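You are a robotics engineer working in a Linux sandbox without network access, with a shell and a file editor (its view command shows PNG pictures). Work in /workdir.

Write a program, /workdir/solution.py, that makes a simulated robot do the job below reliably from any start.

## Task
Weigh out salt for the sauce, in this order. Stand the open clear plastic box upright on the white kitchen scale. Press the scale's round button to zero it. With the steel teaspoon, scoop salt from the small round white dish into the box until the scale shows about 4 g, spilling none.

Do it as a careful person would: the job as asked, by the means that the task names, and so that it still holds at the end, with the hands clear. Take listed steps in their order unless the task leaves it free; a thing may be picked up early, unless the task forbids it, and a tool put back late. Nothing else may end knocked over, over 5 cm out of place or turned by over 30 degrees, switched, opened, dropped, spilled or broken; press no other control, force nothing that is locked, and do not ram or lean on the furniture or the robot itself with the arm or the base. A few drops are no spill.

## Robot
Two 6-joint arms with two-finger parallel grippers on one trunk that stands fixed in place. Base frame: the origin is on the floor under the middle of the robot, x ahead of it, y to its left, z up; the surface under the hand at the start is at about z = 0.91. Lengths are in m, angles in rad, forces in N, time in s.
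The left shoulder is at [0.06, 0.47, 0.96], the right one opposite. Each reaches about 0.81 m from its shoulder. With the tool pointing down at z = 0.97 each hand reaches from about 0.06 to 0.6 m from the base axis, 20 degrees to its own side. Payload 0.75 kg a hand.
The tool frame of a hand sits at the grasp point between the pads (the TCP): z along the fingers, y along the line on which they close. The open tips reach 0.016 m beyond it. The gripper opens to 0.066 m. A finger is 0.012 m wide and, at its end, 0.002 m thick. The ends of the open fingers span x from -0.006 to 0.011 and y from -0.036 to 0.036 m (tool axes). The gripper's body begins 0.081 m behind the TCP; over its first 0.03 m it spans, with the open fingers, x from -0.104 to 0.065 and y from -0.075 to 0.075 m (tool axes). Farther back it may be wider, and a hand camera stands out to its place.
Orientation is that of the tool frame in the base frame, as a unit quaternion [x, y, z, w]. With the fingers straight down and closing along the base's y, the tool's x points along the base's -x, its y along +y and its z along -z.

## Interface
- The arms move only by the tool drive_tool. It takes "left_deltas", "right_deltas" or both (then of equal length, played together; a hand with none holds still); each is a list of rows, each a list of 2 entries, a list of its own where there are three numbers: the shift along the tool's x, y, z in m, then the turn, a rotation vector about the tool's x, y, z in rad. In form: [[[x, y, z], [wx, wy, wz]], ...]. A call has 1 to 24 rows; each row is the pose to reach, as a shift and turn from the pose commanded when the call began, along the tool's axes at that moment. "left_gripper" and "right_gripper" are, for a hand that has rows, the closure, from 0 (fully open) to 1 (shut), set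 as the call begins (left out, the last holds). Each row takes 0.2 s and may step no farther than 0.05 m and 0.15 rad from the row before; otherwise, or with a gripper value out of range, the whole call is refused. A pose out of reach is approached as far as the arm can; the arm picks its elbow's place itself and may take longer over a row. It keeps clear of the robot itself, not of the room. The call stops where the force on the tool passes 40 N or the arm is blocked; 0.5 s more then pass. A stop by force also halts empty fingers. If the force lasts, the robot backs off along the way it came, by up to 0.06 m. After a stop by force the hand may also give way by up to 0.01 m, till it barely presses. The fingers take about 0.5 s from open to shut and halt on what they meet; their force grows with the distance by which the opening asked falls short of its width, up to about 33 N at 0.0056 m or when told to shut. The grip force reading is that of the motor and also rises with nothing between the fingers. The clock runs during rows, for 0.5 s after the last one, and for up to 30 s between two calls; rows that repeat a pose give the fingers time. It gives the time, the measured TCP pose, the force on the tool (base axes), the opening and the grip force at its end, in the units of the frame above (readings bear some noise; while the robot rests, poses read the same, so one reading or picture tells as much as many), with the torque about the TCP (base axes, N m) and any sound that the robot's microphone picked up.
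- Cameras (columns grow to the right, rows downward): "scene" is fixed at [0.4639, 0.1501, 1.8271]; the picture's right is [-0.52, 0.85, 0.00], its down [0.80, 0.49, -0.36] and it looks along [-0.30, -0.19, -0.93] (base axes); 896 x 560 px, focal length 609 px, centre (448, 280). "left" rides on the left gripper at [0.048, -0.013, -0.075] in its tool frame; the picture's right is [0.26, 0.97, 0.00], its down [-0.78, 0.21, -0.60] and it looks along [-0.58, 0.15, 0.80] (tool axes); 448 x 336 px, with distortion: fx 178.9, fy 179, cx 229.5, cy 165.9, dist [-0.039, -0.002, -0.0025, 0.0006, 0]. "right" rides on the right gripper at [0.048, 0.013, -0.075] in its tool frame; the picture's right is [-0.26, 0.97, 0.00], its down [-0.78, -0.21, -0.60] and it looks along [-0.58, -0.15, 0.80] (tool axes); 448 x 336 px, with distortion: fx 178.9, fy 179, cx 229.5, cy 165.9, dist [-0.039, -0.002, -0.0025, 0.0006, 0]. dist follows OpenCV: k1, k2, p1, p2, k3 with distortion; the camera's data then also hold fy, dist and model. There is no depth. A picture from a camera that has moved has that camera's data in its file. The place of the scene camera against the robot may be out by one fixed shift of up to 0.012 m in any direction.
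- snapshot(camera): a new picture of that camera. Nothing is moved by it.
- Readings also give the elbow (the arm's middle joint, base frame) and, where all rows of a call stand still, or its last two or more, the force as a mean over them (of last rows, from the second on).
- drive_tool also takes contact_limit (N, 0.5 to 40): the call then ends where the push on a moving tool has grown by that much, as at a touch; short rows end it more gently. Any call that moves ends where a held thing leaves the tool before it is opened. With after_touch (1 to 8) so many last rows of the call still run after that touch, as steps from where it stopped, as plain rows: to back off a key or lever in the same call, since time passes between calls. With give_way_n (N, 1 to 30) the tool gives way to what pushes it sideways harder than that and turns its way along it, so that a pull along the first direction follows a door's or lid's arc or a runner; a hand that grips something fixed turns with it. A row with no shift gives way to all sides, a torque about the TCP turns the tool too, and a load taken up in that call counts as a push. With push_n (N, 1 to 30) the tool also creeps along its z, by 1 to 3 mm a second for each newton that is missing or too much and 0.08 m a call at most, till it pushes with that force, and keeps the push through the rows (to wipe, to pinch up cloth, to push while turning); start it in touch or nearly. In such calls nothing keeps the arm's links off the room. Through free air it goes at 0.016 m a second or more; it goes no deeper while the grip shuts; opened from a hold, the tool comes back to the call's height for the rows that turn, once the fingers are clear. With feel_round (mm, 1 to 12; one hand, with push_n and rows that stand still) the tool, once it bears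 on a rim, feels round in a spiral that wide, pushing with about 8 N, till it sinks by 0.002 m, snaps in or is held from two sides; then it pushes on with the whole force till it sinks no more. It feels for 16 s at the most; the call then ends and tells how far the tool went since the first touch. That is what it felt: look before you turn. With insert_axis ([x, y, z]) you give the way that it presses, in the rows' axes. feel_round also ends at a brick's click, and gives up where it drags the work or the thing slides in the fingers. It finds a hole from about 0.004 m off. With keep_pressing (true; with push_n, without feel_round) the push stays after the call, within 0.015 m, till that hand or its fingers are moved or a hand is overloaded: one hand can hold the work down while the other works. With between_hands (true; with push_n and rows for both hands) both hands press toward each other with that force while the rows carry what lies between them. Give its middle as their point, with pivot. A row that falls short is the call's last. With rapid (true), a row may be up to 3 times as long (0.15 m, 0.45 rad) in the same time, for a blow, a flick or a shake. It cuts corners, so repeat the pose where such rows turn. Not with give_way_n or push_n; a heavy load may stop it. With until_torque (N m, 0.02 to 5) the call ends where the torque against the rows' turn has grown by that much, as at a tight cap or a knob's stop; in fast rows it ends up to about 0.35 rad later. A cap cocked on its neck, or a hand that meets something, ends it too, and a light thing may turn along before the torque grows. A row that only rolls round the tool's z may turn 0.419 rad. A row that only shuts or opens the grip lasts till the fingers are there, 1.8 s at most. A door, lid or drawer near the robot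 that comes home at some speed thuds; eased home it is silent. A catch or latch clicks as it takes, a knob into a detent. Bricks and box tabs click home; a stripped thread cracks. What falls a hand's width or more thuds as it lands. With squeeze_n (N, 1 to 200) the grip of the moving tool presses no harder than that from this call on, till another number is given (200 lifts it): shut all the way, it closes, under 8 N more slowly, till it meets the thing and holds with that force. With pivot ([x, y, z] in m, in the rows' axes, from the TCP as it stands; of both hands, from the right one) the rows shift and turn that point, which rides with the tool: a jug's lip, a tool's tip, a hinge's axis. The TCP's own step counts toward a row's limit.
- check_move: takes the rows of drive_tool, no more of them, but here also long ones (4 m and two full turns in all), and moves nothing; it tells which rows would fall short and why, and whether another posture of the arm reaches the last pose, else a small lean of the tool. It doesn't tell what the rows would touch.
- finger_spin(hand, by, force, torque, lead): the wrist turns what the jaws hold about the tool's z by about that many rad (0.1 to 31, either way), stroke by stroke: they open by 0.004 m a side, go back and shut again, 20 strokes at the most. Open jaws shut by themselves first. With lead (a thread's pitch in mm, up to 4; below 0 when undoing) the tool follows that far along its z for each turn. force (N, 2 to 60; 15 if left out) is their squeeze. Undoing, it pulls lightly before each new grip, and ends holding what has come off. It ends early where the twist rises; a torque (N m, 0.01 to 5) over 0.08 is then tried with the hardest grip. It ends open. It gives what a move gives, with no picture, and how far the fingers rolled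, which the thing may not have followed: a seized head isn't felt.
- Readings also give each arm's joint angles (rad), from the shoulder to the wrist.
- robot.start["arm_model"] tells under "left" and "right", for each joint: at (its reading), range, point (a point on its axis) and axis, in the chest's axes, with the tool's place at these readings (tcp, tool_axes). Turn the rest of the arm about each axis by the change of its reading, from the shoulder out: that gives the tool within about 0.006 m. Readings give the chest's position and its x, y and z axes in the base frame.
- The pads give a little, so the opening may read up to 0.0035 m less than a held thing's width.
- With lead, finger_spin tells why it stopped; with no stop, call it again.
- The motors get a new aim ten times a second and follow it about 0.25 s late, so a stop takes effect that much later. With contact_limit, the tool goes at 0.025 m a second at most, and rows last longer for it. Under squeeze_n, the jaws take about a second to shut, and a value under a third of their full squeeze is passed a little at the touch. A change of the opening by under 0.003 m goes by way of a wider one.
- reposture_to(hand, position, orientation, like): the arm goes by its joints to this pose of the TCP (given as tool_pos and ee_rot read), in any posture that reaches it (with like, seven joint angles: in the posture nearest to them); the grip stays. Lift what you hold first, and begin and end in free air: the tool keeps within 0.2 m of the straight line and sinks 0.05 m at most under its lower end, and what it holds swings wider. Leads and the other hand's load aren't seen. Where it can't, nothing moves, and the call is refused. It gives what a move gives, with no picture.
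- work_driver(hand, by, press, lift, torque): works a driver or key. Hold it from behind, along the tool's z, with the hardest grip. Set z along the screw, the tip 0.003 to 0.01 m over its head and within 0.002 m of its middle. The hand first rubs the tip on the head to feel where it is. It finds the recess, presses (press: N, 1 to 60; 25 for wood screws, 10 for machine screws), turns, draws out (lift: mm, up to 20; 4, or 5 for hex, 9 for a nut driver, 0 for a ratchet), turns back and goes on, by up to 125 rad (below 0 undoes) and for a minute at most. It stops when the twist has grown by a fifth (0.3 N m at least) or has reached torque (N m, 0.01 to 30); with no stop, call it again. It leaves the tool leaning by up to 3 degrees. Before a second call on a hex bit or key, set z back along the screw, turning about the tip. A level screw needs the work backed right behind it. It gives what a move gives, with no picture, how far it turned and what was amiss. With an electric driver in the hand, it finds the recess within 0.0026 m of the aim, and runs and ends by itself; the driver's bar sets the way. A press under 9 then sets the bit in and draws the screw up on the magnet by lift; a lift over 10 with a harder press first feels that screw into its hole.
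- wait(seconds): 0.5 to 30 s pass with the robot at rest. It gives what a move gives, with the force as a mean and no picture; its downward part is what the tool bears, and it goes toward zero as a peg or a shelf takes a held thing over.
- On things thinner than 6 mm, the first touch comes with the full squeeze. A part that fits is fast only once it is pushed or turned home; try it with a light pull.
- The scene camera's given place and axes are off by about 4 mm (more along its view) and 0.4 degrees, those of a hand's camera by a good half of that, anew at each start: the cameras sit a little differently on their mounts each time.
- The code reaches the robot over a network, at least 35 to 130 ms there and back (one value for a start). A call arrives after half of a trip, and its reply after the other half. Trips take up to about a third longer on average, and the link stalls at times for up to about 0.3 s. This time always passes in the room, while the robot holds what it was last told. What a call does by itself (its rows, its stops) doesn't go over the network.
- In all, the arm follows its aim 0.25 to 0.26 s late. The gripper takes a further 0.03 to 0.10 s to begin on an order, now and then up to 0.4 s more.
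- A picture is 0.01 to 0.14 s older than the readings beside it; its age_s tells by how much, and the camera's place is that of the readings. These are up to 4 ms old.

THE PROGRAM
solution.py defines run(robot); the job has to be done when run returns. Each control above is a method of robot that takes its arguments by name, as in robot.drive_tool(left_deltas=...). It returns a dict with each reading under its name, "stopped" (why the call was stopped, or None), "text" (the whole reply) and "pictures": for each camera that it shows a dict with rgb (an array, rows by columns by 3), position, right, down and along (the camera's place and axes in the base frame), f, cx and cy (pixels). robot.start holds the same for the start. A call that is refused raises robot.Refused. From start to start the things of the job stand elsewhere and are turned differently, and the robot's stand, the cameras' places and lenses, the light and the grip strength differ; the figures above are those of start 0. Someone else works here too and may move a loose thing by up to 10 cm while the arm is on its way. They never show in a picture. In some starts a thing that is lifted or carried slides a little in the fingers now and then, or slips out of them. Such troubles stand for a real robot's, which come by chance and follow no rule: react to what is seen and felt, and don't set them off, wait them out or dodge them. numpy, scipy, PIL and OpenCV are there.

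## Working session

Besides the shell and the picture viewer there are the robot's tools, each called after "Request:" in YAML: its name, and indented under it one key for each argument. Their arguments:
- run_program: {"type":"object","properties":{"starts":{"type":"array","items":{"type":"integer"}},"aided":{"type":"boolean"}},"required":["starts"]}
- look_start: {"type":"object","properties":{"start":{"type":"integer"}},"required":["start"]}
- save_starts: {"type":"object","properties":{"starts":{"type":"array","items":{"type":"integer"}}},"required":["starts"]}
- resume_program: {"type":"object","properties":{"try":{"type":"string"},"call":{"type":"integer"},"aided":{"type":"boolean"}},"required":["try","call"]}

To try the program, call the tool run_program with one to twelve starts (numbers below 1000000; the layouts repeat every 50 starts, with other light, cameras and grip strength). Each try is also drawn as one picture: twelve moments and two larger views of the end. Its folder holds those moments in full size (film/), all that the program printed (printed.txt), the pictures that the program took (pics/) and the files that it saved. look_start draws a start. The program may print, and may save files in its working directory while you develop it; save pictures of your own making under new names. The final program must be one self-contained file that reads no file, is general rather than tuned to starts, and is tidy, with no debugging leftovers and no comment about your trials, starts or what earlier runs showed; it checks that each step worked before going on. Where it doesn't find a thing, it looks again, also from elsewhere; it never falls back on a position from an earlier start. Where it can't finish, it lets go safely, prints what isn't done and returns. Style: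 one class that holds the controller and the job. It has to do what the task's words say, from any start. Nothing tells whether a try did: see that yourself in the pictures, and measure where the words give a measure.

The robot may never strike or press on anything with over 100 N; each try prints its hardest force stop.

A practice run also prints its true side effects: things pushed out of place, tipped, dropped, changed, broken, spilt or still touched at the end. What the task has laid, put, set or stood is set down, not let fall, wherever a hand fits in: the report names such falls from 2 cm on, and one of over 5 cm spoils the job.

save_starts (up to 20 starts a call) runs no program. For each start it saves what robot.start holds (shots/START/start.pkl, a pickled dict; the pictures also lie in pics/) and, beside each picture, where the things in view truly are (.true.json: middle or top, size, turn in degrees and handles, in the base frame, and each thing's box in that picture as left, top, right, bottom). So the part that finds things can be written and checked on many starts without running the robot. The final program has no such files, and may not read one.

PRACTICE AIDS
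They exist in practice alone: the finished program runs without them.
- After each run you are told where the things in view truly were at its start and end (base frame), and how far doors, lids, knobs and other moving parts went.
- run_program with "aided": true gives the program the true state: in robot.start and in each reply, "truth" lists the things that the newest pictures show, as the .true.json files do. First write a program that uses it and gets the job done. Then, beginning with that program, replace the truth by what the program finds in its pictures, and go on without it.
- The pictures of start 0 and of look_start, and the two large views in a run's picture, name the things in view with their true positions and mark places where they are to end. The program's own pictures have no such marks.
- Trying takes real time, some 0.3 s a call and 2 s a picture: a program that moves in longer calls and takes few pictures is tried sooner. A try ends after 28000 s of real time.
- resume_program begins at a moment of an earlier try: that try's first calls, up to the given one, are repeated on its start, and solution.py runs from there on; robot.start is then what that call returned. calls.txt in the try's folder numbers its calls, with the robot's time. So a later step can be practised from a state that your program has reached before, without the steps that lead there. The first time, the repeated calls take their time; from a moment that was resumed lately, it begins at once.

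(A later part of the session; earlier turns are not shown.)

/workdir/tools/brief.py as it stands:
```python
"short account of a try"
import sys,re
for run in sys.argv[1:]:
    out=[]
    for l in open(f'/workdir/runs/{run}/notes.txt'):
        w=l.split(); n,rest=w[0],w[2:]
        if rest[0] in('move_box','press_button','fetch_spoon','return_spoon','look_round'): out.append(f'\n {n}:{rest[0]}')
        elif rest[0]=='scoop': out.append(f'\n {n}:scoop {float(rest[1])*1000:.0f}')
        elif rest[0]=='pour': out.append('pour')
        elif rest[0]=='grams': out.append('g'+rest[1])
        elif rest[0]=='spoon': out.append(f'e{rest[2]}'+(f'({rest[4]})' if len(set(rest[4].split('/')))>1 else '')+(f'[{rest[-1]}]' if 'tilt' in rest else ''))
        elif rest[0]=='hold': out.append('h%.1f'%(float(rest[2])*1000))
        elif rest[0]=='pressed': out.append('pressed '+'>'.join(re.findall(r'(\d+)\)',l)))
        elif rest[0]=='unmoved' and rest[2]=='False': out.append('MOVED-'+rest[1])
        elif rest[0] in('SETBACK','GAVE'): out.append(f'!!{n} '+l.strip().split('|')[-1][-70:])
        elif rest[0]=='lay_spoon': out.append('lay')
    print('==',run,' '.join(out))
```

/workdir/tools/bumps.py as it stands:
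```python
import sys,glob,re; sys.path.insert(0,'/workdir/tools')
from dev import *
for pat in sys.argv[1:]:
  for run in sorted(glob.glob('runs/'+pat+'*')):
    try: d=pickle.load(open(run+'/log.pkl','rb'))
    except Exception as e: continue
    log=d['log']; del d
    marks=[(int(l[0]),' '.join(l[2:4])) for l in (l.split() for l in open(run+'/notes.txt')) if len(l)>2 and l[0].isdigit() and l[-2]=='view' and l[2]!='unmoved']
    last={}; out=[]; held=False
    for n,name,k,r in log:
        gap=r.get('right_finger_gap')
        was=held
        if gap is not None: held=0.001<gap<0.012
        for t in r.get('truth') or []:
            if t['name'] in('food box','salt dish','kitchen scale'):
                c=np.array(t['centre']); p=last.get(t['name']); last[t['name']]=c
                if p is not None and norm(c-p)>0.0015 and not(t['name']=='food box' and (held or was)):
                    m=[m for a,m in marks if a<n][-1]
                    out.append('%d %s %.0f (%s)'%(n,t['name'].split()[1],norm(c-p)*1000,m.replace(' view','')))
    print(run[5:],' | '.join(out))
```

```bash
cd /workdir; python3 tools/brief.py $(ls runs | grep ^024) 2>&1 | cut -c1-220 | head -120; python3 tools/bumps.py 024 2>&1 | cut -c1-200 | head -40
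```

```text
== 024_start303 
 33:move_box h2.6 h2.6 h2.6 g80 
 72:press_button g0 g0 g0 
 93:fetch_spoon pressed 0>0 h6.1 h6.1 lay h6.1 
 127:fetch_spoon pressed 0>5 h6.5 h6.5 g0 g0 
 155:scoop 15 e1.5[15/15] e1.8[28/29] e-0.9[3/3] e-0.6[2/0] pour g0 e-1.2[3/0] g0 g0 g0 g0 g0 g2 g2 g2 g3 g3 g3 g3 
 201:scoop 12 e-0.9[15/15] e0.0[29/29] e-0.9[3/1] e-0.9[3/1] pour g3 e-0.9[3/0] g3 g3 g3 g3 g3 g3 g3 g4 g4 g4 
 247:return_spoon lay h6.5 pressed 0>0 h6.3 h6.3 lay h6.3 
 286:return_spoon g4 g4
== 024_start308 
 33:move_box h2.9 h2.8 h2.8 g80 
 69:press_button g0 g0 g0 
 89:fetch_spoon pressed 0>0 h6.9 h6.9 lay h6.8 
 122:fetch_spoon pressed 5>0 h6.7 h6.7 g0 g0 
 148:scoop 15 e1.2[14/14] e1.8[27/28] e0.3[3/2] e0.3[2/1] pour g0 e2.1[1/2] g0 g0 g0 g0 g0 g0 g0 g0 g0 g0 g0 g0 
 194:scoop 16 e0.6[13/13] e1.5[27/28] e-0.9[3/3] e-1.2[2/1] pour g0 e0.3(6.4/6.7)[5/5] g0 g0 g0 g0 g2 g2 g2 g3 g3 g3 g3 g3 
 239:scoop 12 e0.0(6.4/6.7)[14/14] e2.1(6.1/6.7)[32/33] e-1.5(6.0/6.7)[2/3] e-1.2(6.0/6.7)[2/0] pour g3 e-0.6(6.0/6.7)[2/1] g3 g3 g3 g3 g3 g3 g3 g3 g3 g3 g3 g3 
 284:scoop 13 e-0.6(6.0/6.7)[15/14] e0.3(6.0/6.7)[29/29] e-1.8(6.0/6.7)[2/3] e-1.2(6.0/6.7)[2/0] pour g3 e-1.2(6.0/6.7)[2/0] g3 g3 g3 g3 g3 g3 g4 g4 g4 
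 331:return_spoon lay h6.0 pressed 0>0 h6.6 h6.6 lay h6.6 
 369:return_spoon g4 g4
== 024_start310 
 33:move_box h2.9 h2.6 h2.6 g80 
 71:press_button g0 g0 g0 
 98:fetch_spoon pressed 0>5 h6.6 h6.6 g0 g0 
 126:scoop 15 e0.8[14/14] e1.4[28/28] e1.1[3/1] e0.5[3/2] pour g0 e0.5[3/0] g0 g0 g0 g0 g0 g0 g3 g2 g2 g2 g2 g2 
 174:scoop 13 e0.8[14/14] e1.1[28/28] e0.2[3/2] e-0.1(6.5/6.6)[3/1] pour g2 e1.1(6.5/6.6)[3/1] g2 g2 g2 g2 g2 g2 g2 g2 g3 g3 g3 g3 
 219:scoop 12 e0.8(6.5/6.6)[14/14] e1.1(6.5/6.6)[28/28] e0.2(6.5/6.6)[3/2] e-0.4(6.5/6.6)[3/2] pour g3 e0.5(6.5/6.6)[3/1] g3 g3 g3 g3 g3 g3 g3 g3 g3 g3 g3 g3 
 264:scoop 13 e0.2(6.5/6.6)[15/13] e0.8(6.5/6.6)[29/28] e0.2(6.5/6.6)[3/2] e-0.4(6.5/6.6)[2/2] pour g3 e-0.1(6.5/6.6)[3/1] g3 g3 g3 g3 g3 g4 g4 g4 
 307:return_spoon lay h6.5 g4 g4
== 024_start312 
 33:move_box h2.6 h2.4 h2.4 g80 
 72:press_button g0 g0 g0 
 94:fetch_spoon pressed 0>5 h6.9 h6.9 lay h6.9 
 122:fetch_spoon pressed 5>5 h6.6 h6.6 g0 g0 
 149:scoop 15 e0.8[16/15] e2.0[29/29] e-2.8[6/4] e-2.5[5/0] pour g0 e-2.5[5/0] g0 g0 g0 g0 g0 g0 g2 g2 g2 g2 g2 g2 
 193:scoop 13 e-3.1[15/14] e-1.9[28/29] e-3.7[5/2] e-4.3(6.5/6.6)[4/1] pour g2 e-4.0(6.5/6.6)[4/0] g3 g3 g3 g3 g3 g3 g3 g3 g3 g4 g4 g4 
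 238:return_spoon lay h6.5 pressed 5>0 h6.6 h6.6 lay h6.6 
 279:return_spoon g4 g4
== 024_start316 
 33:move_box MOVED-box !!48  RuntimeError: the box was moved 
 48:move_box h3.1 h2.6 h2.6 g80 
 93:press_button g0 g0 g0 
 115:fetch_spoon pressed 0>0 h6.7 h6.7 lay h6.7 
 145:fetch_spoon pressed 5>0 h6.4 h6.4 g0 g0 
 176:scoop 15 e0.8[15/15] e1.4[28/28] e-1.6[3/3] e-1.6[1/0] pour g0 e-1.9[1/0] g0 g0 g0 g0 g0 g0 g2 g2 g2 g2 g2 g2 
 220:scoop 13 e-1.9[15/15] e-1.0[28/29] e-2.8[3/2] e-2.8[1/0] pour g2 e-2.2[1/1] g2 g2 g2 g2 g2 g2 g2 g3 g3 g3 g3 g3 
 264:scoop 12 e-2.5[15/15] e-2.2[27/28] e-3.7[3/2] e-3.7[2/0] pour g3 e-3.1[2/1] g3 g3 g3 g3 g3 g3 g3 g3 g3 g3 g3 g3 
 308:scoop 13 e-3.4[14/14] e-3.4[27/28] e-4.3[2/1] e-4.6[2/1] pour g3 e-4.3[2/1] g3 g3 g3 g3 g3 g4 g3 g3 
 351:scoop 14 e-4.0[15/16] e-3.7[27/28] e-5.8[4/2] e-6.1(6.3/6.4)[3/1] pour g3 e-5.5(6.3/6.4)[3/1] g3 g3 g3 g3 g3 g3 g3 g3 g3 g4 g4 g4 
 395:return_spoon lay h6.4 pressed 5>0 h6.5 h6.5 lay h6.5 
 433:return_spoon g4 g4
== 024_start319 
 33:move_box h2.6 h2.5 h2.5 g80 
 73:press_button g0 g0 g0 
 99:fetch_spoon MOVED-spoon !!112  RuntimeError: the spoon was moved 
 113:fetch_spoon pressed 0>0 h6.8 h6.8 lay h6.8 
 140:fetch_spoon pressed 5>0 h6.6 h6.6 g0 g0 
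 166:scoop 15 e0.8[15/14] e1.4[28/28] e-2.8[5/4] e-2.2[3/1] pour g0 e-1.9[4/0] g0 g0 g2 g0 g0 g3 g2 g2 g3 g3 g3 g3 
 213:scoop 12 e-2.8[14/14] e-2.2[28/28] e-4.0[4/2] e-4.0[3/0] pour g3 e-3.4[4/1] g3 g3 g3 g3 g3 g3 g3 g3 g4 g4 g4 
 263:return_spoon lay h6.6 g4 g4
== 024_start320 
 33:move_box h3.0 h2.4 h2.4 g80 
 70:press_button g0 g0 g0 
 90:fetch_spoon pressed 0>5 h6.9 h6.8 g0 g0 
 116:scoop 15 e0.8(6.8/6.9)[17/16] e1.4(6.8/6.9)[29/29] e-3.1(6.8/6.9)[6/4] e-2.8(6.8/6.9)[4/1] pour g0 e-2.8(6.8/6.9)[4/0] g0 g0 g0 g2 g2 g2 g2 g3 g3 g4 g4 g4 
 160:return_spoon lay h6.6 g4 g4
== 024_start323 
 33:move_box MOVED-box !!48  RuntimeError: the box was moved 
 48:move_box h2.7 h2.7 h2.7 g80 
 93:press_button g0 g0 g0 
 113:fetch_spoon pressed 0>0 h6.6 h6.6 g0 g0 
 140:scoop 15 e0.8[16/15] e1.1[29/28] e-0.1[5/1] e-0.1[5/0] pour g0 e0.8[5/1] g0 g0 g0 g0 g0 g0 g2 g2 g3 g3 g3 g3 
 185:scoop 12 e-0.4[14/13] e1.1[29/29] e0.2[5/2] e-0.7[5/2] pour g3 e0.8[5/2] g3 g3 g3 g3 g3 g3 g3 g3 g3 g3 g3 g3 
 229:scoop 13 e-0.1[15/13] e0.8[29/29] e-0.1[5/2] e-0.7[5/2] pour g3 e0.5[5/1] g3 g3 g3 g3 g3 g3 g3 g3 g3 g3 g3 g3 
 273:scoop 14 e-0.7[15/13] e0.5[29/29] e-0.4[5/2] e-0.4[5/1] pour g3 e0.2[5/1] g3 g3 g3 g3 g3 g3 g3 g3 g4 g4 g4 
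 322:return_spoon lay h6.6 g4 g4
== 024_start325 
 33:move_box MOVED-box !!50  RuntimeError: the box was moved 
 50:move_box h2.9 h2.7 h2.6 g80 
 94:press_button g0 g0 g0 
 116:fetch_spoon MOVED-spoon !!126  RuntimeError: the spoon was moved 
 127:fetch_spoon pressed 0>0 h6.8 h6.8 g0 g0 
 152:scoop 15 e2.4[15/16] e3.3[27/29] e-1.5[8/4] e-1.5[3/0] pour g0 e-1.8[4/1] g0 g0 g0 g0 g0 g0 g0 g0 g2 g2 g2 g2 
 196:scoop 13 e-5.7(6.2/6.8)[16/19] e-5.1(6.2/6.8)[25/28] e-8.1(6.4/6.8)[8/6] e-8.4(6.4/6.8)[2/1] pour g2 e-7.8(6.4/6.8)[2/1] g2 g2 g3 g3 g3 g3 g3 g3 g4 g4 g4 
 245:return_spoon lay h6.3 g4 g4
== 024_start326 
 33:move_box h2.9 h2.8 h2.8 g80 
 74:press_button g0 g0 g0 
 95:fetch_spoon pressed 0>0 h6.6 h6.6 g0 g0 
 123:scoop 15 e0.8[15/14] e0.8[29/28] e-0.4[2/2] e-0.4[2/1] pour g0 e-0.4[3/1] g0 g0 g0 g0 g0 g2 g2 g2 g2 g2 g2 g2 
 169:scoop 13 e-1.6(6.3/6.6)[23/16] e-1.6(6.3/6.6)[34/28] e-6.1(6.3/6.6)[2/5] e-5.8(6.3/6.6)[5/1] pour g2 e-6.1(6.3/6.6)[7/0] g2 g2 g2 g3 g3 g3 g4 g3 g3 
 214:scoop 12 e-6.4(6.3/6.6)[22/15] e-6.1(6.3/6.6)[35/28] e-11.2(6.5/6.6)[3/10] e-13.9(5.9/6.6)[10/6] pour g3 e-14.8(5.9/6.6)[6/0] g3 g3 g3 g4 g4 g4 
 253:return_spoon lay h5.9 g4 g4
== 024_start328 
 33:move_box MOVED-box !!47  RuntimeError: the box was moved 
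 47:move_box h2.4 h2.4 h2.4 g80 
 89:press_button g0 g0 g0 
 110:fetch_spoon pressed 0>0 h6.5 h6.5 lay h6.5 
 145:fetch_spoon pressed 0>0 h6.5 h6.5 g0 g0 
 171:scoop 15 e0.8[14/14] e2.0[28/29] e-0.1[2/3] e-0.4[1/1] pour g0 e-0.1[1/1] g0 g0 g0 g0 g0 g0 g0 g0 g2 g2 g2 g2 
 216:scoop 13 e0.5[15/15] e0.8[28/28] e-0.4[1/2] e-0.4[1/1] pour g2 e-1.3[2/1] g2 g2 g2 g2 g2 g2 g2 g2 g3 g3 g3 g3 
 261:scoop 12 e-0.1[16/15] e1.4[29/29] e-1.0[2/3] e-0.4[2/0] pour g3 e-1.3[2/0] g3 g3 g3 g3 g3 g3 g3 g3 g3 g3 g3 g3 
 306:scoop 13 e-0.7[17/15] e0.2[30/29] e-2.2[2/3] e-2.2[2/1] pour g3 e-2.2[3/1] g3 g3 g3 g3 g3 g3 g3 g3 g4 g4 g4 
 355:return_spoon lay h6.5 pressed 0>0 h6.4 h6.4 lay h6.4 
 395:return_spoon g4 g4
== 024_start331 
 33:move_box h2.8 h2.6 h2.6 g80 
 68:press_button g0 g0 g0 
 91:fetch_spoon pressed 0>0 h6.6 h6.6 g0 g0 
 121:scoop 15 e0.8[15/15] e2.6[28/29] e-2.5(6.5/6.6)[5/5] e-2.5(6.5/6.6)[1/0] pour g0 e-2.2(6.5/6.6)[1/1] g0 g0 g274 g0 g0 
 158:scoop 16 e-3.4(6.5/6.6)[13/14] e-2.8(6.5/6.6)[26/28] e-3.1(6.5/6.6)[3/1] e-3.4(6.5/6.6)[2/0] pour g0 e-3.1(6.5/6.6)[2/1] g0 g0 g2 g2 g2 g2 g2 g2 g3 g3 g3 g3 
 202:scoop 12 e-3.7(6.5/6.6)[13/14] e-3.4(6.5/6.6)[27/28] e-2.8(6.5/6.6)[2/0] e-3.1(6.5/6.6)[2/1] pour g3 e-3.4(6.5/6.6)[3/1] g3 g3 g18 g3 g3 
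 238:scoop 13 e-3.7(6.5/6.6)[15/15] e-2.5(6.5/6.6)[28/29] e-3.4(6.5/6.6)[3/1] e-3.7(6.5/6.6)[2/1] pour g3 e-2.5(6.5/6.6)[2/1] g3 g3 g3 g3 g3 g3 g3 g3 g4 g4 g4 
 286:return_spoon lay h6.5 g4 g4
024_start303 
024_start308 
024_start310 
024_start312 
024_start316 45 box 90 (take right)
024_start319 
024_start320 
024_start323 44 box 89 (take right)
024_start325 45 box 95 (take right)
024_start326 226 dish 2 (scoop 0.012)
024_start328 44 box 94 (take right)
024_start331 
```

```bash
cd /workdir; sed -n 420,1000p solution.py
```

```text
def spoon_grasp(lean, along=HANDLE_PINCH, facing=0.0, roll=0.0, opening=0.03):
    """A pinch on the handle with the fingers on the counter: the tool's pose in the spoon's frame."""
    frame = fingers_at(tool_down(facing, lean, roll), [along, 0.0, 0.0], opening)
    return Record(name="spoon", frame=frame, opening=opening, points=spoon_points(), used=False)


def tipped(vessel, x, z, pitch, roll=0.0):
    """The spoon's pose with its tip at x and z of the vessel's frame; angles in degrees."""
    axes = attitude(0.0, np.radians(pitch), np.radians(roll))
    return vessel @ pose(axes, [x, 0.0, z] - axes @ SPOON_TIP)


def stroke_poses(dish, depth, steepest):
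    """The spoon's poses for one scoop; a flatter spoon enters farther ahead, to clear the rim."""
    keys = [[x + 0.0006 * max(pitch - steepest, 0), SALT_LEVEL + above - share * depth, min(pitch, steepest)]
            for x, above, share, pitch in STROKE]
    between = [key for pair in zip(keys, keys[1:]) for key in np.linspace(*pair, 3, endpoint=False)]
    return [tipped(dish, *key) for key in between + keys[-1:]]


def tipping_poses(vessel, x, rim, low, pitch, side):
    """The spoon's poses from level to emptied, its tip sinking from well over the rim to the low height."""
    start = rim + 0.041
    lowering = [(0.0, 0.0, 0), (0.5, 0.4, 0), (0.75, 0.7, 15)]
    rolling = [(1.0, 1.0, roll) for roll in (30, 36, 41, 45, 49, 53, 57, 62, 68, 78)]
    return [tipped(vessel, x, start + sunk * (low - start), dipped * pitch, side * roll)
            for sunk, dipped, roll in lowering + rolling]


def arm_spheres(arm, joints, opening):
    """Middles and radii of spheres that cover the arm."""
    frame, knots = np.eye(4), []
    for axis, point, angle in zip(arm.axis, arm.point, joints + arm.errors[:6] - arm.at):
        knots.append(apply(frame, point))
        turn = rot(axis * angle)
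        frame = frame @ pose(turn, point - turn @ point)
    tool = frame @ arm.home
    links = [np.linspace(knots[1], knots[2], 12), np.linspace(knots[2], knots[4], 12)]
    parts = [(np.vstack(links), 0.055), (apply(tool, HAND_BODY), 0.018),
             (apply(tool, finger_points(opening)), 0.007)]
    return np.vstack([np.c_[middles, np.full(len(middles), radius)] for middles, radius in parts])


def hide_spheres(view, spheres):
    depths = (spheres[:, :3] - view.frame[:3, 3]) @ view.frame[:3, 2]
    for pixel, radius, depth in zip(project(view, spheres[:, :3]), spheres[:, 3], depths):
        if pixel[0] > -500:
            cv2.circle(view.free, pixel.astype(int), int(radius * view.lens[0, 0] / depth) + 1, 0, -1)


def hide_own_fingers(view, tool, opening):
    for finger in np.split(finger_points(opening), 2):
        pixels = project(view, apply(tool, finger))
        hull = cv2.convexHull(pixels[pixels[:, 0] > -500].astype(np.int32))
        cv2.fillConvexPoly(view.free, hull, 0)
        cv2.polylines(view.free, [hull], True, 0, 7)
    view.free[int(0.9 * len(view.free)):] = 0


# ---------------------------------------------------------- finding things

def rounded_outline(half_x, half_y, corner, height, spacing=0.007):
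    """Evenly spaced points round a rounded rectangle, counterclockwise."""
    turn = np.linspace(0, 2 * np.pi, 65)[:-1] + np.pi / 64
    ring = np.c_[np.cos(turn), np.sin(turn)]
    ring = ring * corner + np.sign(ring) * [half_x - corner, half_y - corner]
    return resampled(np.c_[ring, np.full(len(ring), height)], spacing)


def resampled(loop, spacing):
    loop = np.vstack([loop, loop[:1]])
    along = np.r_[0, np.cumsum(norm(np.diff(loop, axis=0), axis=1))]
    stops = np.linspace(0, along[-1], int(along[-1] / spacing), endpoint=False)
    return np.transpose([np.interp(stops, along, column) for column in loop.T])


def edge_model(loops, cue, contrast, height, turn, least):
    """Edge points with normals toward the lighter side, which lies left of each loop."""
    tangents = np.vstack([np.roll(loop, -1, 0) - np.roll(loop, 1, 0) for loop in loops])
    return Record(points=np.vstack(loops), normals=unit(np.cross(EZ, tangents)), cue=cue,
                  contrast=contrast, height=height, turn=turn, least=least)


def make_models():
    """How each thing shows: its edges, in which mix of brightness and paleness, and how surely."""
    def rim(name, inset=0.0):
        shape = SHAPES[name]
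        return rounded_outline(shape.half_x - inset, shape.half_y - inset, shape.corner - inset, shape.height)

    button = rounded_outline(0.009, 0.009, 0.009, 0.0, 0.003)[::-1] + BUTTON
    display = rounded_outline(0.012, 0.030, 0.001, 0.0)[::-1] + DISPLAY
    return {
        "scale": edge_model([rim("scale"), button, display], (1.0, 0.0), 0.25, 0.018, 2 * np.pi, 0.55),
        "box": edge_model([rim("box"), rim("box", 0.005)[::-2]], (0.6, 1.0), 0.08, 0.061, np.pi, 0.62),
        "seated box": edge_model([rim("box")], (0.6, 1.0), 0.08, 0.061, np.pi, 0.62),
        "dish": edge_model([rim("dish"), rim("dish", 0.005)[::-1]], (1.0, 0.0), 0.2, 0.046, 0.0, 0.55),
        "spoon": edge_model([spoon_outline(16, 36)[::-1]], (0.0, 1.0), 0.07, 0.007, 2 * np.pi, 0.62),
    }


def paleness(view):
    """How much bluer than the brown counter each pixel is."""
    blue = smooth(np.log((view.rgb[..., 2] + 8) / (view.rgb[..., 0] + 8)), 0.6)
    return blue - np.percentile(smooth(blue, 3.0)[view.free > 0], 15)


def cue_view(model, view, scale):
    """The view as a mix of brightness and of being grey, with blue things left out.

    In front of the white scale, clear plastic shows only by a faint blue, which is boosted,
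    and not at all where the scale glares.
    """
    pale = paleness(view)
    free = view.free * (cv2.dilate(smooth(pale, 1.5), np.ones((7, 7))) < 0.85)
    bright = smooth(np.log(view.rgb.mean(2) + 8), 0.6)
    image = model.cue[0] * bright + model.cue[1] * np.minimum(pale, 1.0 - pale)
    if scale is not None:
        rays = lens_rays(view, np.indices(pale.shape)[::-1, ::4, ::4].reshape(2, -1).T + 1.5)
        behind = apply(inv(scale), on_plane(view.frame, rays, COUNTER + PAN[2]))
        side = outline_distance(behind, SHAPES["scale"]).reshape(pale[::4, ::4].shape)
        side = cv2.resize(side, pale.shape[::-1])
        glare = cv2.dilate(smooth(view.rgb.max(2), 1.5), np.ones((5, 5))) > 243
        image, free = np.where(side < 0, 10 * pale, image), free * (np.abs(side) > 0.004) * ~glare
    return Record(**{**vars(view), "image": image, "free": free})


def trust(view, points):
    """How much a view counts at each point: by its detail there, and not where hidden or glaring."""
    rays = points - view.frame[:3, 3]
    detail = view.lens[0, 0] ** 2 * np.abs(rays[..., 2]) / norm(rays, axis=-1) ** 3 * 1e-6
    rgb, seen = sample(view, points)
    return np.float32(np.minimum(detail, 1.5) * seen * np.clip((252 - rgb.max(-1)) / 30, 0.05, 1))


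def rough_places(model, views, frame, reach, swing, count):
    """The likeliest poses of a thing near a pose, from the views' joint edges."""
    step, margin = 0.002, int(norm(model.points[:, :2], axis=1).max() / 0.002) + 2
    points = grid(moved(frame, EZ * model.height), *(np.broadcast_to(reach, 2) + margin * step), step)
    slopes, total = 0, 0.02
    for view in views:
        weight = cv2.erode(trust(view, points), np.ones((5, 5)))
        values = smooth(sample(view, points, view.image)[0], 0.7)
        slopes, total = slopes + np.array(np.gradient(values)) * weight, total + weight
    slopes = 2 * slopes / total / model.contrast
    edges = [np.float32(np.tanh(np.cos(way) * slopes[0] + np.sin(way) * slopes[1]))
             for way in np.arange(32) * np.pi / 16]
    rows, columns = np.array(points.shape[:2]) - 2 * margin
    best, yaws = np.full((rows, columns), -np.inf), np.zeros((rows, columns))
    turns = int(min(swing, model.turn / 2) / 0.06)
    for yaw in np.arange(-turns, turns + 1) * 0.06:
        score = np.zeros((rows, columns), np.float32)
        shifts = np.round(model.points @ rot(EZ * yaw).T / step).astype(int) + margin
        facing = np.round((np.arctan2(model.normals[:, 1], model.normals[:, 0]) + yaw) * 16 / np.pi)
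        for (i, j, _), way in zip(shifts, facing.astype(int) % 32):
            score += edges[way][i:i + rows, j:j + columns]
        yaws[score > best] = yaw
        best = np.maximum(best, score)
    places = []
    for _ in range(count):
        i, j = np.unravel_index(best.argmax(), best.shape)
        foot = points[i + margin, j + margin] - EZ * model.height
        places.append(pose(frame[:3, :3] @ rot(EZ * yaws[i, j]), foot))
        best[max(i - 5, 0):i + 6, max(j - 5, 0):j + 6] = -np.inf
    return places


def fit_edges(model, views, frame, freedoms=FLAT_MOVES):
    """The pose near this one that fits the views best, how well (0 to 1), and the share in sight."""
    probes = model.points + np.multiply.outer([0.0007, 0.0018, -0.0007, -0.0018], model.normals)
    for size in (2.0, 0.6):
        weights = np.array([trust(view, apply(frame, probes)).min(0) for view in views])
        total = weights.sum(0)
        if np.mean(total > 0) < 0.1:
            return Record(frame=frame, score=0.0, seen=0.0)

        def misfit(shifts):
            points = apply(frame @ small_pose(shifts @ freedoms), probes)
            steps = sum(weight * ([0.5, 0.5, -0.5, -0.5] @ sample(view, points, view.image)[0])
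                        for view, weight in zip(views, weights) if weight.any())
            return -np.tanh(steps[total > 0] / total[total > 0] / model.contrast).mean()

        simplex = size * np.vstack([np.zeros(len(freedoms)), np.eye(len(freedoms))])
        fit = minimize(misfit, simplex[0], method="Nelder-Mead",
                       options=dict(initial_simplex=simplex, xatol=0.1, fatol=0.002))
        frame = frame @ small_pose(fit.x @ freedoms)
    return Record(frame=frame, score=-fit.fun, seen=np.mean(total > 0))


def ranked_fits(model, views, frame, reach, swing, count, scale=None):
    """Fits near a pose, best first; the lead of each tells by how much it passes as the thing."""
    views = [cue_view(model, view, scale) for view in views]
    places = rough_places(model, views, frame, reach, swing, count)
    fits = [fit_edges(model, views, place) for place in places]
    for fit in fits:
        fit.lead = fit.score * min(1.0, fit.seen / 0.6) - model.least
    return sorted(fits, key=lambda fit: -fit.lead)


def bare_counter(views):
    """For each cell of the work area, how far the counter's own colour reaches round it."""
    points = grid(WORK_MIDDLE, *WORK_REACH, MAP_STEP)
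    votes = 0
    for view in views:
        brown = np.abs(smooth(sample(view, points, paleness(view))[0], 1.5)) < 0.12
        votes = votes + trust(view, points) * (brown - 0.3)
    bare = cv2.medianBlur(np.uint8(votes > 0), 13)
    return cv2.distanceTransform(bare, cv2.DIST_L2, 3) * MAP_STEP


def glyph_picture(strokes):
    """A character of the display, at two pixels to the millimetre."""
    picture = np.zeros((46 * 4, 26 * 4), np.uint8)
    for stroke in strokes.split("/"):
        points = np.array([[int(digit, 36) for digit in point] for point in stroke.split()])
        cv2.polylines(picture, [np.int32(8 * points + 20)], False, 255, 21)
    return smooth(cv2.resize(picture, (26, 46), interpolation=cv2.INTER_AREA).astype(np.float32), 1.3)


def read_grams(view, scale):
    """The number on the scale's display, or None where it can't be made out."""
    rgb, seen = sample(view, grid(scale @ pose(rot(EZ * np.pi), DISPLAY), 0.018, 0.045, 0.0005))
    grey = smooth(rgb.mean(2), 0.7)
    ink = 1 - grey / (cv2.morphologyEx(grey, cv2.MORPH_CLOSE, np.ones((13, 13))) + 1)
    scores = {key: cv2.matchTemplate(ink, glyph_picture(strokes), cv2.TM_CCOEFF_NORMED)
              for key, strokes in GLYPHS.items()}
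    units = scores.pop("g")[:, 80:]
    row, column = np.unravel_index(units.argmax(), units.shape)
    if units.max() < 0.75:
        return None
    text, rows = "", slice(max(row - 2, 0), row + 3)
    for left in np.arange(column + 80 - 36.5, 2, -23.6).astype(int):
        cell = np.s_[row + 2:row + 34, left + 3:left + 23]
        if not seen[cell].all():
            return None
        if text and np.percentile(ink[cell], 95) < 0.5 * np.percentile(ink, 98):
            break
        ranks = sorted((score[rows, left - 2:left + 4].max(), key) for key, score in scores.items())
        if 1 - ranks[-1][0] > min(0.25, 0.75 * (1 - ranks[-2][0])):
            return None
        text = ranks[-1][1] + text
    return int(text) if text.removeprefix("-").isdigit() else None


class SaltWeigher:
    """The controller of both arms and the job."""

    def __init__(self, robot):
        self.robot = robot
        self.reply = robot.start
        self.scene = None
        self.scene_errors = np.zeros(6)
        self.calibrated = False
        self.models = make_models()
        self.places = {}
        self.misses = {}
        self.bare = None
        self.spoon_home = None
        self.spoon_grip = None         # the left tool's pose in the held spoon's frame
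        self.spoon_ready = False
        self.spoon_loaded = False
        self.zeroed = False
        self.shortfalls = []           # the grams that were missing before each spoonful
        self.arms = {hand: self.make_arm(hand) for hand in HANDS}

    # ---------------------------------------------------------------- arms

    def make_arm(self, hand):
        model = self.reply["arm_model"][hand]
        chest = np.array(self.reply["chest position"])
        read = self.read_pose(hand)
        return Record(
            at=np.array(model["at"])[JOINTS], range=np.array(model["range"])[JOINTS],
            point=np.array(model["point"])[JOINTS] + chest, axis=unit(np.array(model["axis"])[JOINTS]),
            home=pose(nearest_rotation(np.transpose(model["tool_axes"])), model["tcp"] + chest),
            mount=inv(read) @ make_view(self.reply["pictures"][hand]).given,
            command=read, lag=FRICTION_LAG.copy(), errors=np.zeros(len(ARM_SPREAD)), matches=[], held=None)

    def read_pose(self, hand):
        turn = Rotation.from_quat(self.reply[hand + "_ee_rot"]).as_matrix()
        return pose(turn, self.reply[hand + "_tool_pos"])

    def joints(self, hand):
        joints = inverse(self.arms[hand], self.read_pose(hand))
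        return np.array(self.reply[hand + "_joint angles"])[JOINTS] if joints is None else joints

    def tool(self, hand):
        return true_tool(self.arms[hand], self.joints(hand))

    def opening(self, hand):
        return self.reply[hand + "_finger_gap"]

    def send(self, hand, commands, opening=None, **options):
        """Play commanded poses, filling in rows where a step would be too long."""
        arm, rows, last = self.arms[hand], [], self.arms[hand].command
        for command in commands:
            distance, angle = gap_between(last, command)
            parts = int(max(distance / 0.048, angle / 0.145)) + 1
            rows += [blend(last, command, (k + 1) / parts) for k in range(parts)]
            last = command
        if opening is not None:
            options[hand + "_gripper"] = float(np.clip(1 - opening / FULL_OPENING, 0, 1))
        for first in range(0, len(rows), 24):
            part = rows[first:first + 24]
            steps = [inv(arm.command) @ row for row in part]
            options[hand + "_deltas"] = [[s[:3, 3].tolist(), rotvec(s[:3, :3]).tolist()] for s in steps]
            self.reply = self.robot.drive_tool(**options)
            if self.reply["stopped"]:
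                arm.command = self.read_pose(hand)
                raise RuntimeError(f"the {hand} arm was stopped: {self.reply['stopped']}")
            arm.command = part[-1]

    def follow_joints(self, hand, path, free=True, **options):
        """Go through joint readings, leading each joint by the lag that friction gives it."""
        arm = self.arms[hand]
        reached, way, commands = self.joints(hand), np.zeros(6), []
        for joints in path:
            moving = np.abs(joints - reached) > 0.002
            way = np.where(moving, np.sign(joints - reached), way)
            reached = np.where(moving, joints, reached)
            lag = np.where(way > 0, arm.lag[0], np.where(way < 0, arm.lag[1], arm.lag.mean(0)))
            commands.append(forward(arm, joints - lag))
        self.send(hand, commands + [commands[-1], forward(arm, path[-1] - arm.lag.mean(0))], **options)
        if free:
            miss = np.clip(self.joints(hand) - path[-1], -0.01, 0.01)
            arm.lag += 0.5 * miss * [way > 0, way < 0]
            arm.lag[1] = np.maximum(arm.lag[1], arm.lag[0])

    def solve(self, hand, frames):
        path = [joints_for(self.arms[hand], frame, margin=-0.05) for frame in frames]
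        if any(joints is None for joints in path):
            raise RuntimeError(f"a pose is out of the {hand} arm's reach")
        return path

    def follow(self, hand, frames, **options):
        self.follow_joints(hand, self.solve(hand, frames), **options)

    def glide(self, hand, *goals, speed=0.1, spin=0.4, **options):
        """Move the tool along straight lines, easing in and out of each."""
        frames, start = [], self.tool(hand)
        for goal in goals:
            frames += [blend(start, goal, share) for share in eased(*gap_between(start, goal), speed, spin)]
            start = goal
        self.follow(hand, frames, **options)

    def settle(self, hand, goal, tolerance=0.0012, tries=3):
        for _ in range(tries):
            distance, angle = gap_between(self.tool(hand), goal)
            if distance < tolerance and angle < 0.012:
                return
            self.follow(hand, [goal])

    def travel(self, hand, goal, height=SAFE_HEIGHT, **options):
        """Go up, across in joint space so that the wrist unwinds, and down to the goal."""
        ends = self.solve(hand, [self.raised(hand, frame, height) for frame in (self.tool(hand), goal)])
        across = [self.raised(hand, true_tool(self.arms[hand], joints), height - 0.01)
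                  for joints in joint_steps(*ends)]
        stops = [self.joints(hand), ends[0]] + self.solve(hand, across + [goal])
        path = [joints for pair in zip(stops, stops[1:]) for joints in joint_steps(*pair, longest=0.13)]
        self.follow_joints(hand, path, **options)

    def carried(self, hand):
        """Points of the hand and of what it holds, in the tool's frame."""
        held = self.arms[hand].held
        load = [apply(inv(held.frame), held.points)] if held else []
        return np.vstack([HAND_BODY, finger_points(self.opening(hand))] + load)

    def raised(self, hand, frame, height):
        """The pose lifted above the height and clear of the things, drawn in as far as reach demands."""
        arm, points = self.arms[hand], apply(frame, self.carried(hand))
        inward = unit((arm.point[1] - frame[:3, 3]) * [1, 1, 0])
        for back in np.arange(0, 0.16, 0.01):
            shift = inward * back + EZ * max(0.0, height - points[:, 2].min())
            while self.clearance(points + shift) < TRAVEL_ROOM:
                shift += EZ * 0.003
            if joints_for(arm, moved(frame, shift), margin=0.0) is not None:
                return moved(frame, shift)
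        raise RuntimeError(f"the {hand} arm finds no way over the things")

    def rise(self, hand, by, **options):
        """Lift the tool straight up, as far toward that height as it reaches."""
        for share in (1.0, 0.7, 0.4):
            goal = moved(self.tool(hand), EZ * by * share)
            if joints_for(self.arms[hand], goal, margin=-0.04) is not None:
                return self.glide(hand, goal, speed=0.06, **options)

    def grip(self, hand, opening, rows=4, **options):
        self.send(hand, [self.arms[hand].command] * rows, opening=opening, **options)

    # ------------------------------------------------------------- looking

    def look(self, camera):
        """A new picture with the camera's true pose."""
        view = make_view(self.robot.snapshot(camera=camera)["pictures"][camera])
        view.camera = camera
        if camera == "scene":
            view.frame = view.given @ small_pose(self.scene_errors)
        else:
            arm = self.arms[camera]
            view.joints = inverse(arm, view.given @ inv(arm.mount))
            view.frame = true_camera(arm, view.joints)
            hide_own_fingers(view, true_tool(arm, view.joints), self.opening(camera))
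        for hand in HANDS:
            if hand != camera:
                hide_spheres(view, arm_spheres(self.arms[hand], self.joints(hand), self.opening(hand)))
        if camera != "scene":
            self.locate(view)
        return view

    def viewpoints(self, hand, target, distance):
        """Tool poses from which the hand's camera has the target in free sight, best first."""
        arm, found = self.arms[hand], []
        outward = np.arctan2(*(target - arm.point[1])[[1, 0]])
        sight = unit([-0.3, -5 * arm.mount[1, 3], 1.0])
        for turn in np.arange(-2.5, 2.6, 0.5):
            for lean in (-0.2, 0.0, 0.2, 0.4, 0.6):
                axes = tool_down(outward + turn, lean)
                frame = pose(axes, target - axes @ (sight * distance + arm.mount[:3, 3]))
                if (apply(frame, self.carried(hand))[:, 2].min() > SAFE_HEIGHT - 0.01
                        and joints_for(arm, frame, margin=0.15) is not None):
                    found.append((abs(lean - 0.12) + 0.1 * abs(turn), frame))
        return [frame for _, frame in sorted(found, key=lambda pair: pair[0])]

    def locate(self, view):
        """Refine a hand picture's pose on the counter's texture and keep the matches."""
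        arm = self.arms[view.camera]
        if self.calibrated:
            stages = [(4, np.repeat([0.001, 0.003], 3))]
        else:
            stages = [(search, np.repeat([0.02, 0.1], 3)) for search in (40, 8, 3)]
        for search, spread in stages:
            found = match_counter(view, self.scene, search)
            if found is None:
                view.frame = true_camera(arm, view.joints)
                return False
            view.frame = fit_camera(view, *found, spread)
        chosen = np.linspace(0, len(found[0]) - 1, min(50, len(found[0]))).astype(int)
        rays = lens_rays(self.scene, project(self.scene, found[1][chosen]))
        lens = Record(lens=view.lens, dist=view.dist)
        arm.matches.append(Record(lens=lens, joints=view.joints, pixels=found[0][chosen], rays=rays))
        if self.calibrated:
            del arm.matches[KEPT_FIRST:-KEPT_LAST]
            self.calibrate([view.camera])
        return True

    def calibrate(self, hands):
        """Fit the arms' errors to the kept matches, and at first the scene camera's too."""
        arms = [self.arms[hand] for hand in hands]
        spread = np.concatenate([ARM_SPREAD] * len(arms) + [SCENE_SPREAD] * (not self.calibrated))
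        guess = np.concatenate([arm.errors for arm in arms] + [self.scene_errors] * (not self.calibrated))

        def unpack(scaled):
            *errors, rest = np.split(scaled * spread, len(ARM_SPREAD) * np.arange(1, len(arms) + 1))
            return errors, rest if len(rest) else self.scene_errors

        def misfit(scaled):
            errors, scene_errors = unpack(scaled)
            scene = self.scene.given @ small_pose(scene_errors)
            parts = [scaled]
            for arm, error in zip(arms, errors):
                for match in arm.matches:
                    pixels = project(match.lens, on_plane(scene, match.rays, COUNTER),
                                     true_camera(arm, match.joints, error))
                    parts.append((pixels - match.pixels).ravel() / 1.2)
            return np.concatenate(parts)

        fitted = least_squares(misfit, guess / spread, loss="soft_l1", f_scale=1.5,
                               max_nfev=3 if self.calibrated else 30).x
        errors, self.scene_errors = unpack(fitted)
        for arm, error in zip(arms, errors):
            arm.errors = error
        self.scene.frame = self.scene.given @ small_pose(self.scene_errors)

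    def park(self, hand):
        shoulder = self.arms[hand].point[1]
        goal = pose(tool_down(0.0), [shoulder[0] + 0.2, shoulder[1] * 1.08, 1.17])
        if gap_between(self.tool(hand), goal)[0] > 0.03:
            self.travel(hand, goal)

    def survey(self):
        """Look the counter over with all cameras and calibrate the arms on the way."""
        for hand in HANDS:
            self.park(hand)
        self.scene = self.look("scene")
        views = []
        for hand in HANDS:
            arm = self.arms[hand]
            side = np.sign(arm.point[1, 1])
            for x, y, z, yaw, lean, roll in SURVEY_POSES:
                self.travel(hand, pose(tool_down(side * yaw, lean, side * roll), [x, side * y, z]))
                views.append(self.look(hand))
            self.park(hand)
        if any(len(arm.matches) < 3 for arm in self.arms.values()):
            raise RuntimeError("the hand cameras don't recognise the counter")
        self.calibrate(HANDS)
        self.calibrated = True
        for view in views:
            view.frame = true_camera(self.arms[view.camera], view.joints)
        views.append(self.scene)
        self.bare = bare_counter(views)
        for name in SHAPES:
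            self.search(name, views)
        return True

    def fits(self, name, views, around, reach, swing=np.pi, count=4):
        if name != "box":
            return ranked_fits(self.models[name], views, around, reach, swing, count)
        model = self.models["seated box" if around[2, 3] > COUNTER + 0.01 else "box"]
        return ranked_fits(model, views, around, reach, swing, count, self.places.get("scale"))

    def fit(self, *arguments):
        return self.fits(*arguments)[0]

    def search(self, name, views):
        """The places where a thing may be, best first, which is noted; the box may stand on the pan."""
        fits, places = self.fits(name, views, WORK_MIDDLE, WORK_REACH, np.pi, 12), []
        if name == "box" and "scale" in self.places:
            fits += self.fits(name, views, self.places["scale"] @ pose(position=PAN), 0.07)
        for fit in sorted(fits, key=lambda fit: -fit.lead):
            if fit.lead > -0.2 and all(gap_between(fit.frame, place)[0] > 0.03 for place in places):
                places.append(fit.frame)
        if places:
            self.places[name] = places[0]
        return places[:3]

    def look_at(self, hand, target):
        """Two near pictures of a point, from different sides."""
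        frames = self.viewpoints(hand, target, 0.21) or self.viewpoints(hand, target, 0.28)
        views = []
        if frames:
            for frame in (frames[0], max(frames[:10], key=lambda other: gap_between(other, frames[0])[1])):
                self.travel(hand, frame, **({} if self.arms[hand].held else {"opening": FULL_OPENING}))
                views.append(self.look(hand))
        return views

    def look_round(self):
        """Pictures of the whole work area from both hands' cameras."""
        views = []
        for hand in HANDS:
            self.park(OTHER[hand])
            side = np.sign(self.arms[hand].point[1, 1])
            for x, y in ((0.33, 0.26), (0.36, 0.08), (0.52, 0.08), (0.52, 0.26)):
                views += self.look_at(hand, np.array([x, side * y, COUNTER + 0.03]))
            self.park(hand)
        return views

    def find(self, name, hand):
        """Fix a thing's place from near; where it isn't seen there, search wider and look again."""
        self.park(OTHER[hand])
        places, views = [self.places[name]] if name in self.places else [], []
        for attempt in range(4):
            if attempt:
                self.park(hand)
                places = self.search(name, views + [self.look("scene")] if attempt % 2 else self.look_round())
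            for place in places:
                near = self.look_at(hand, apply(place, EZ * self.models[name].height))
                for chosen in (near + [self.look("scene")], near) if near else ():
                    fit = self.fit(name, chosen, place, 0.016, 0.2)
                    if fit.lead > -0.03 * attempt:
                        self.places[name] = fit.frame
                        return
                views += near
        raise LookupError(f"the {name} isn't to be seen")

    def unmoved(self, name, *cameras):
        """False if new pictures miss the thing at its place or show it elsewhere.

        A miss doesn't count if, after the last one, a near look found the thing just there.
        """
        views, place = [self.look(camera) for camera in cameras], self.places[name]
        here, best = self.fit(name, views, place, 0.002, 0.0, 1), self.fit(name, views, place, 0.1)
        if best.lead > 0 and best.score > here.score + 0.05:
            if gap_between(best.frame, place)[0] < (0.009 if name == "box" else 0.006):
                return True
        elif here.seen < 0.25 or here.score > self.models[name].least - 0.08:
            return True
        missed, self.misses[name] = self.misses.get(name, place), place
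        return missed is not place and gap_between(missed, place)[0] < 0.004

    def display_poses(self):
        """Poses of the right hand that show the display and leave the box to the left hand."""
```

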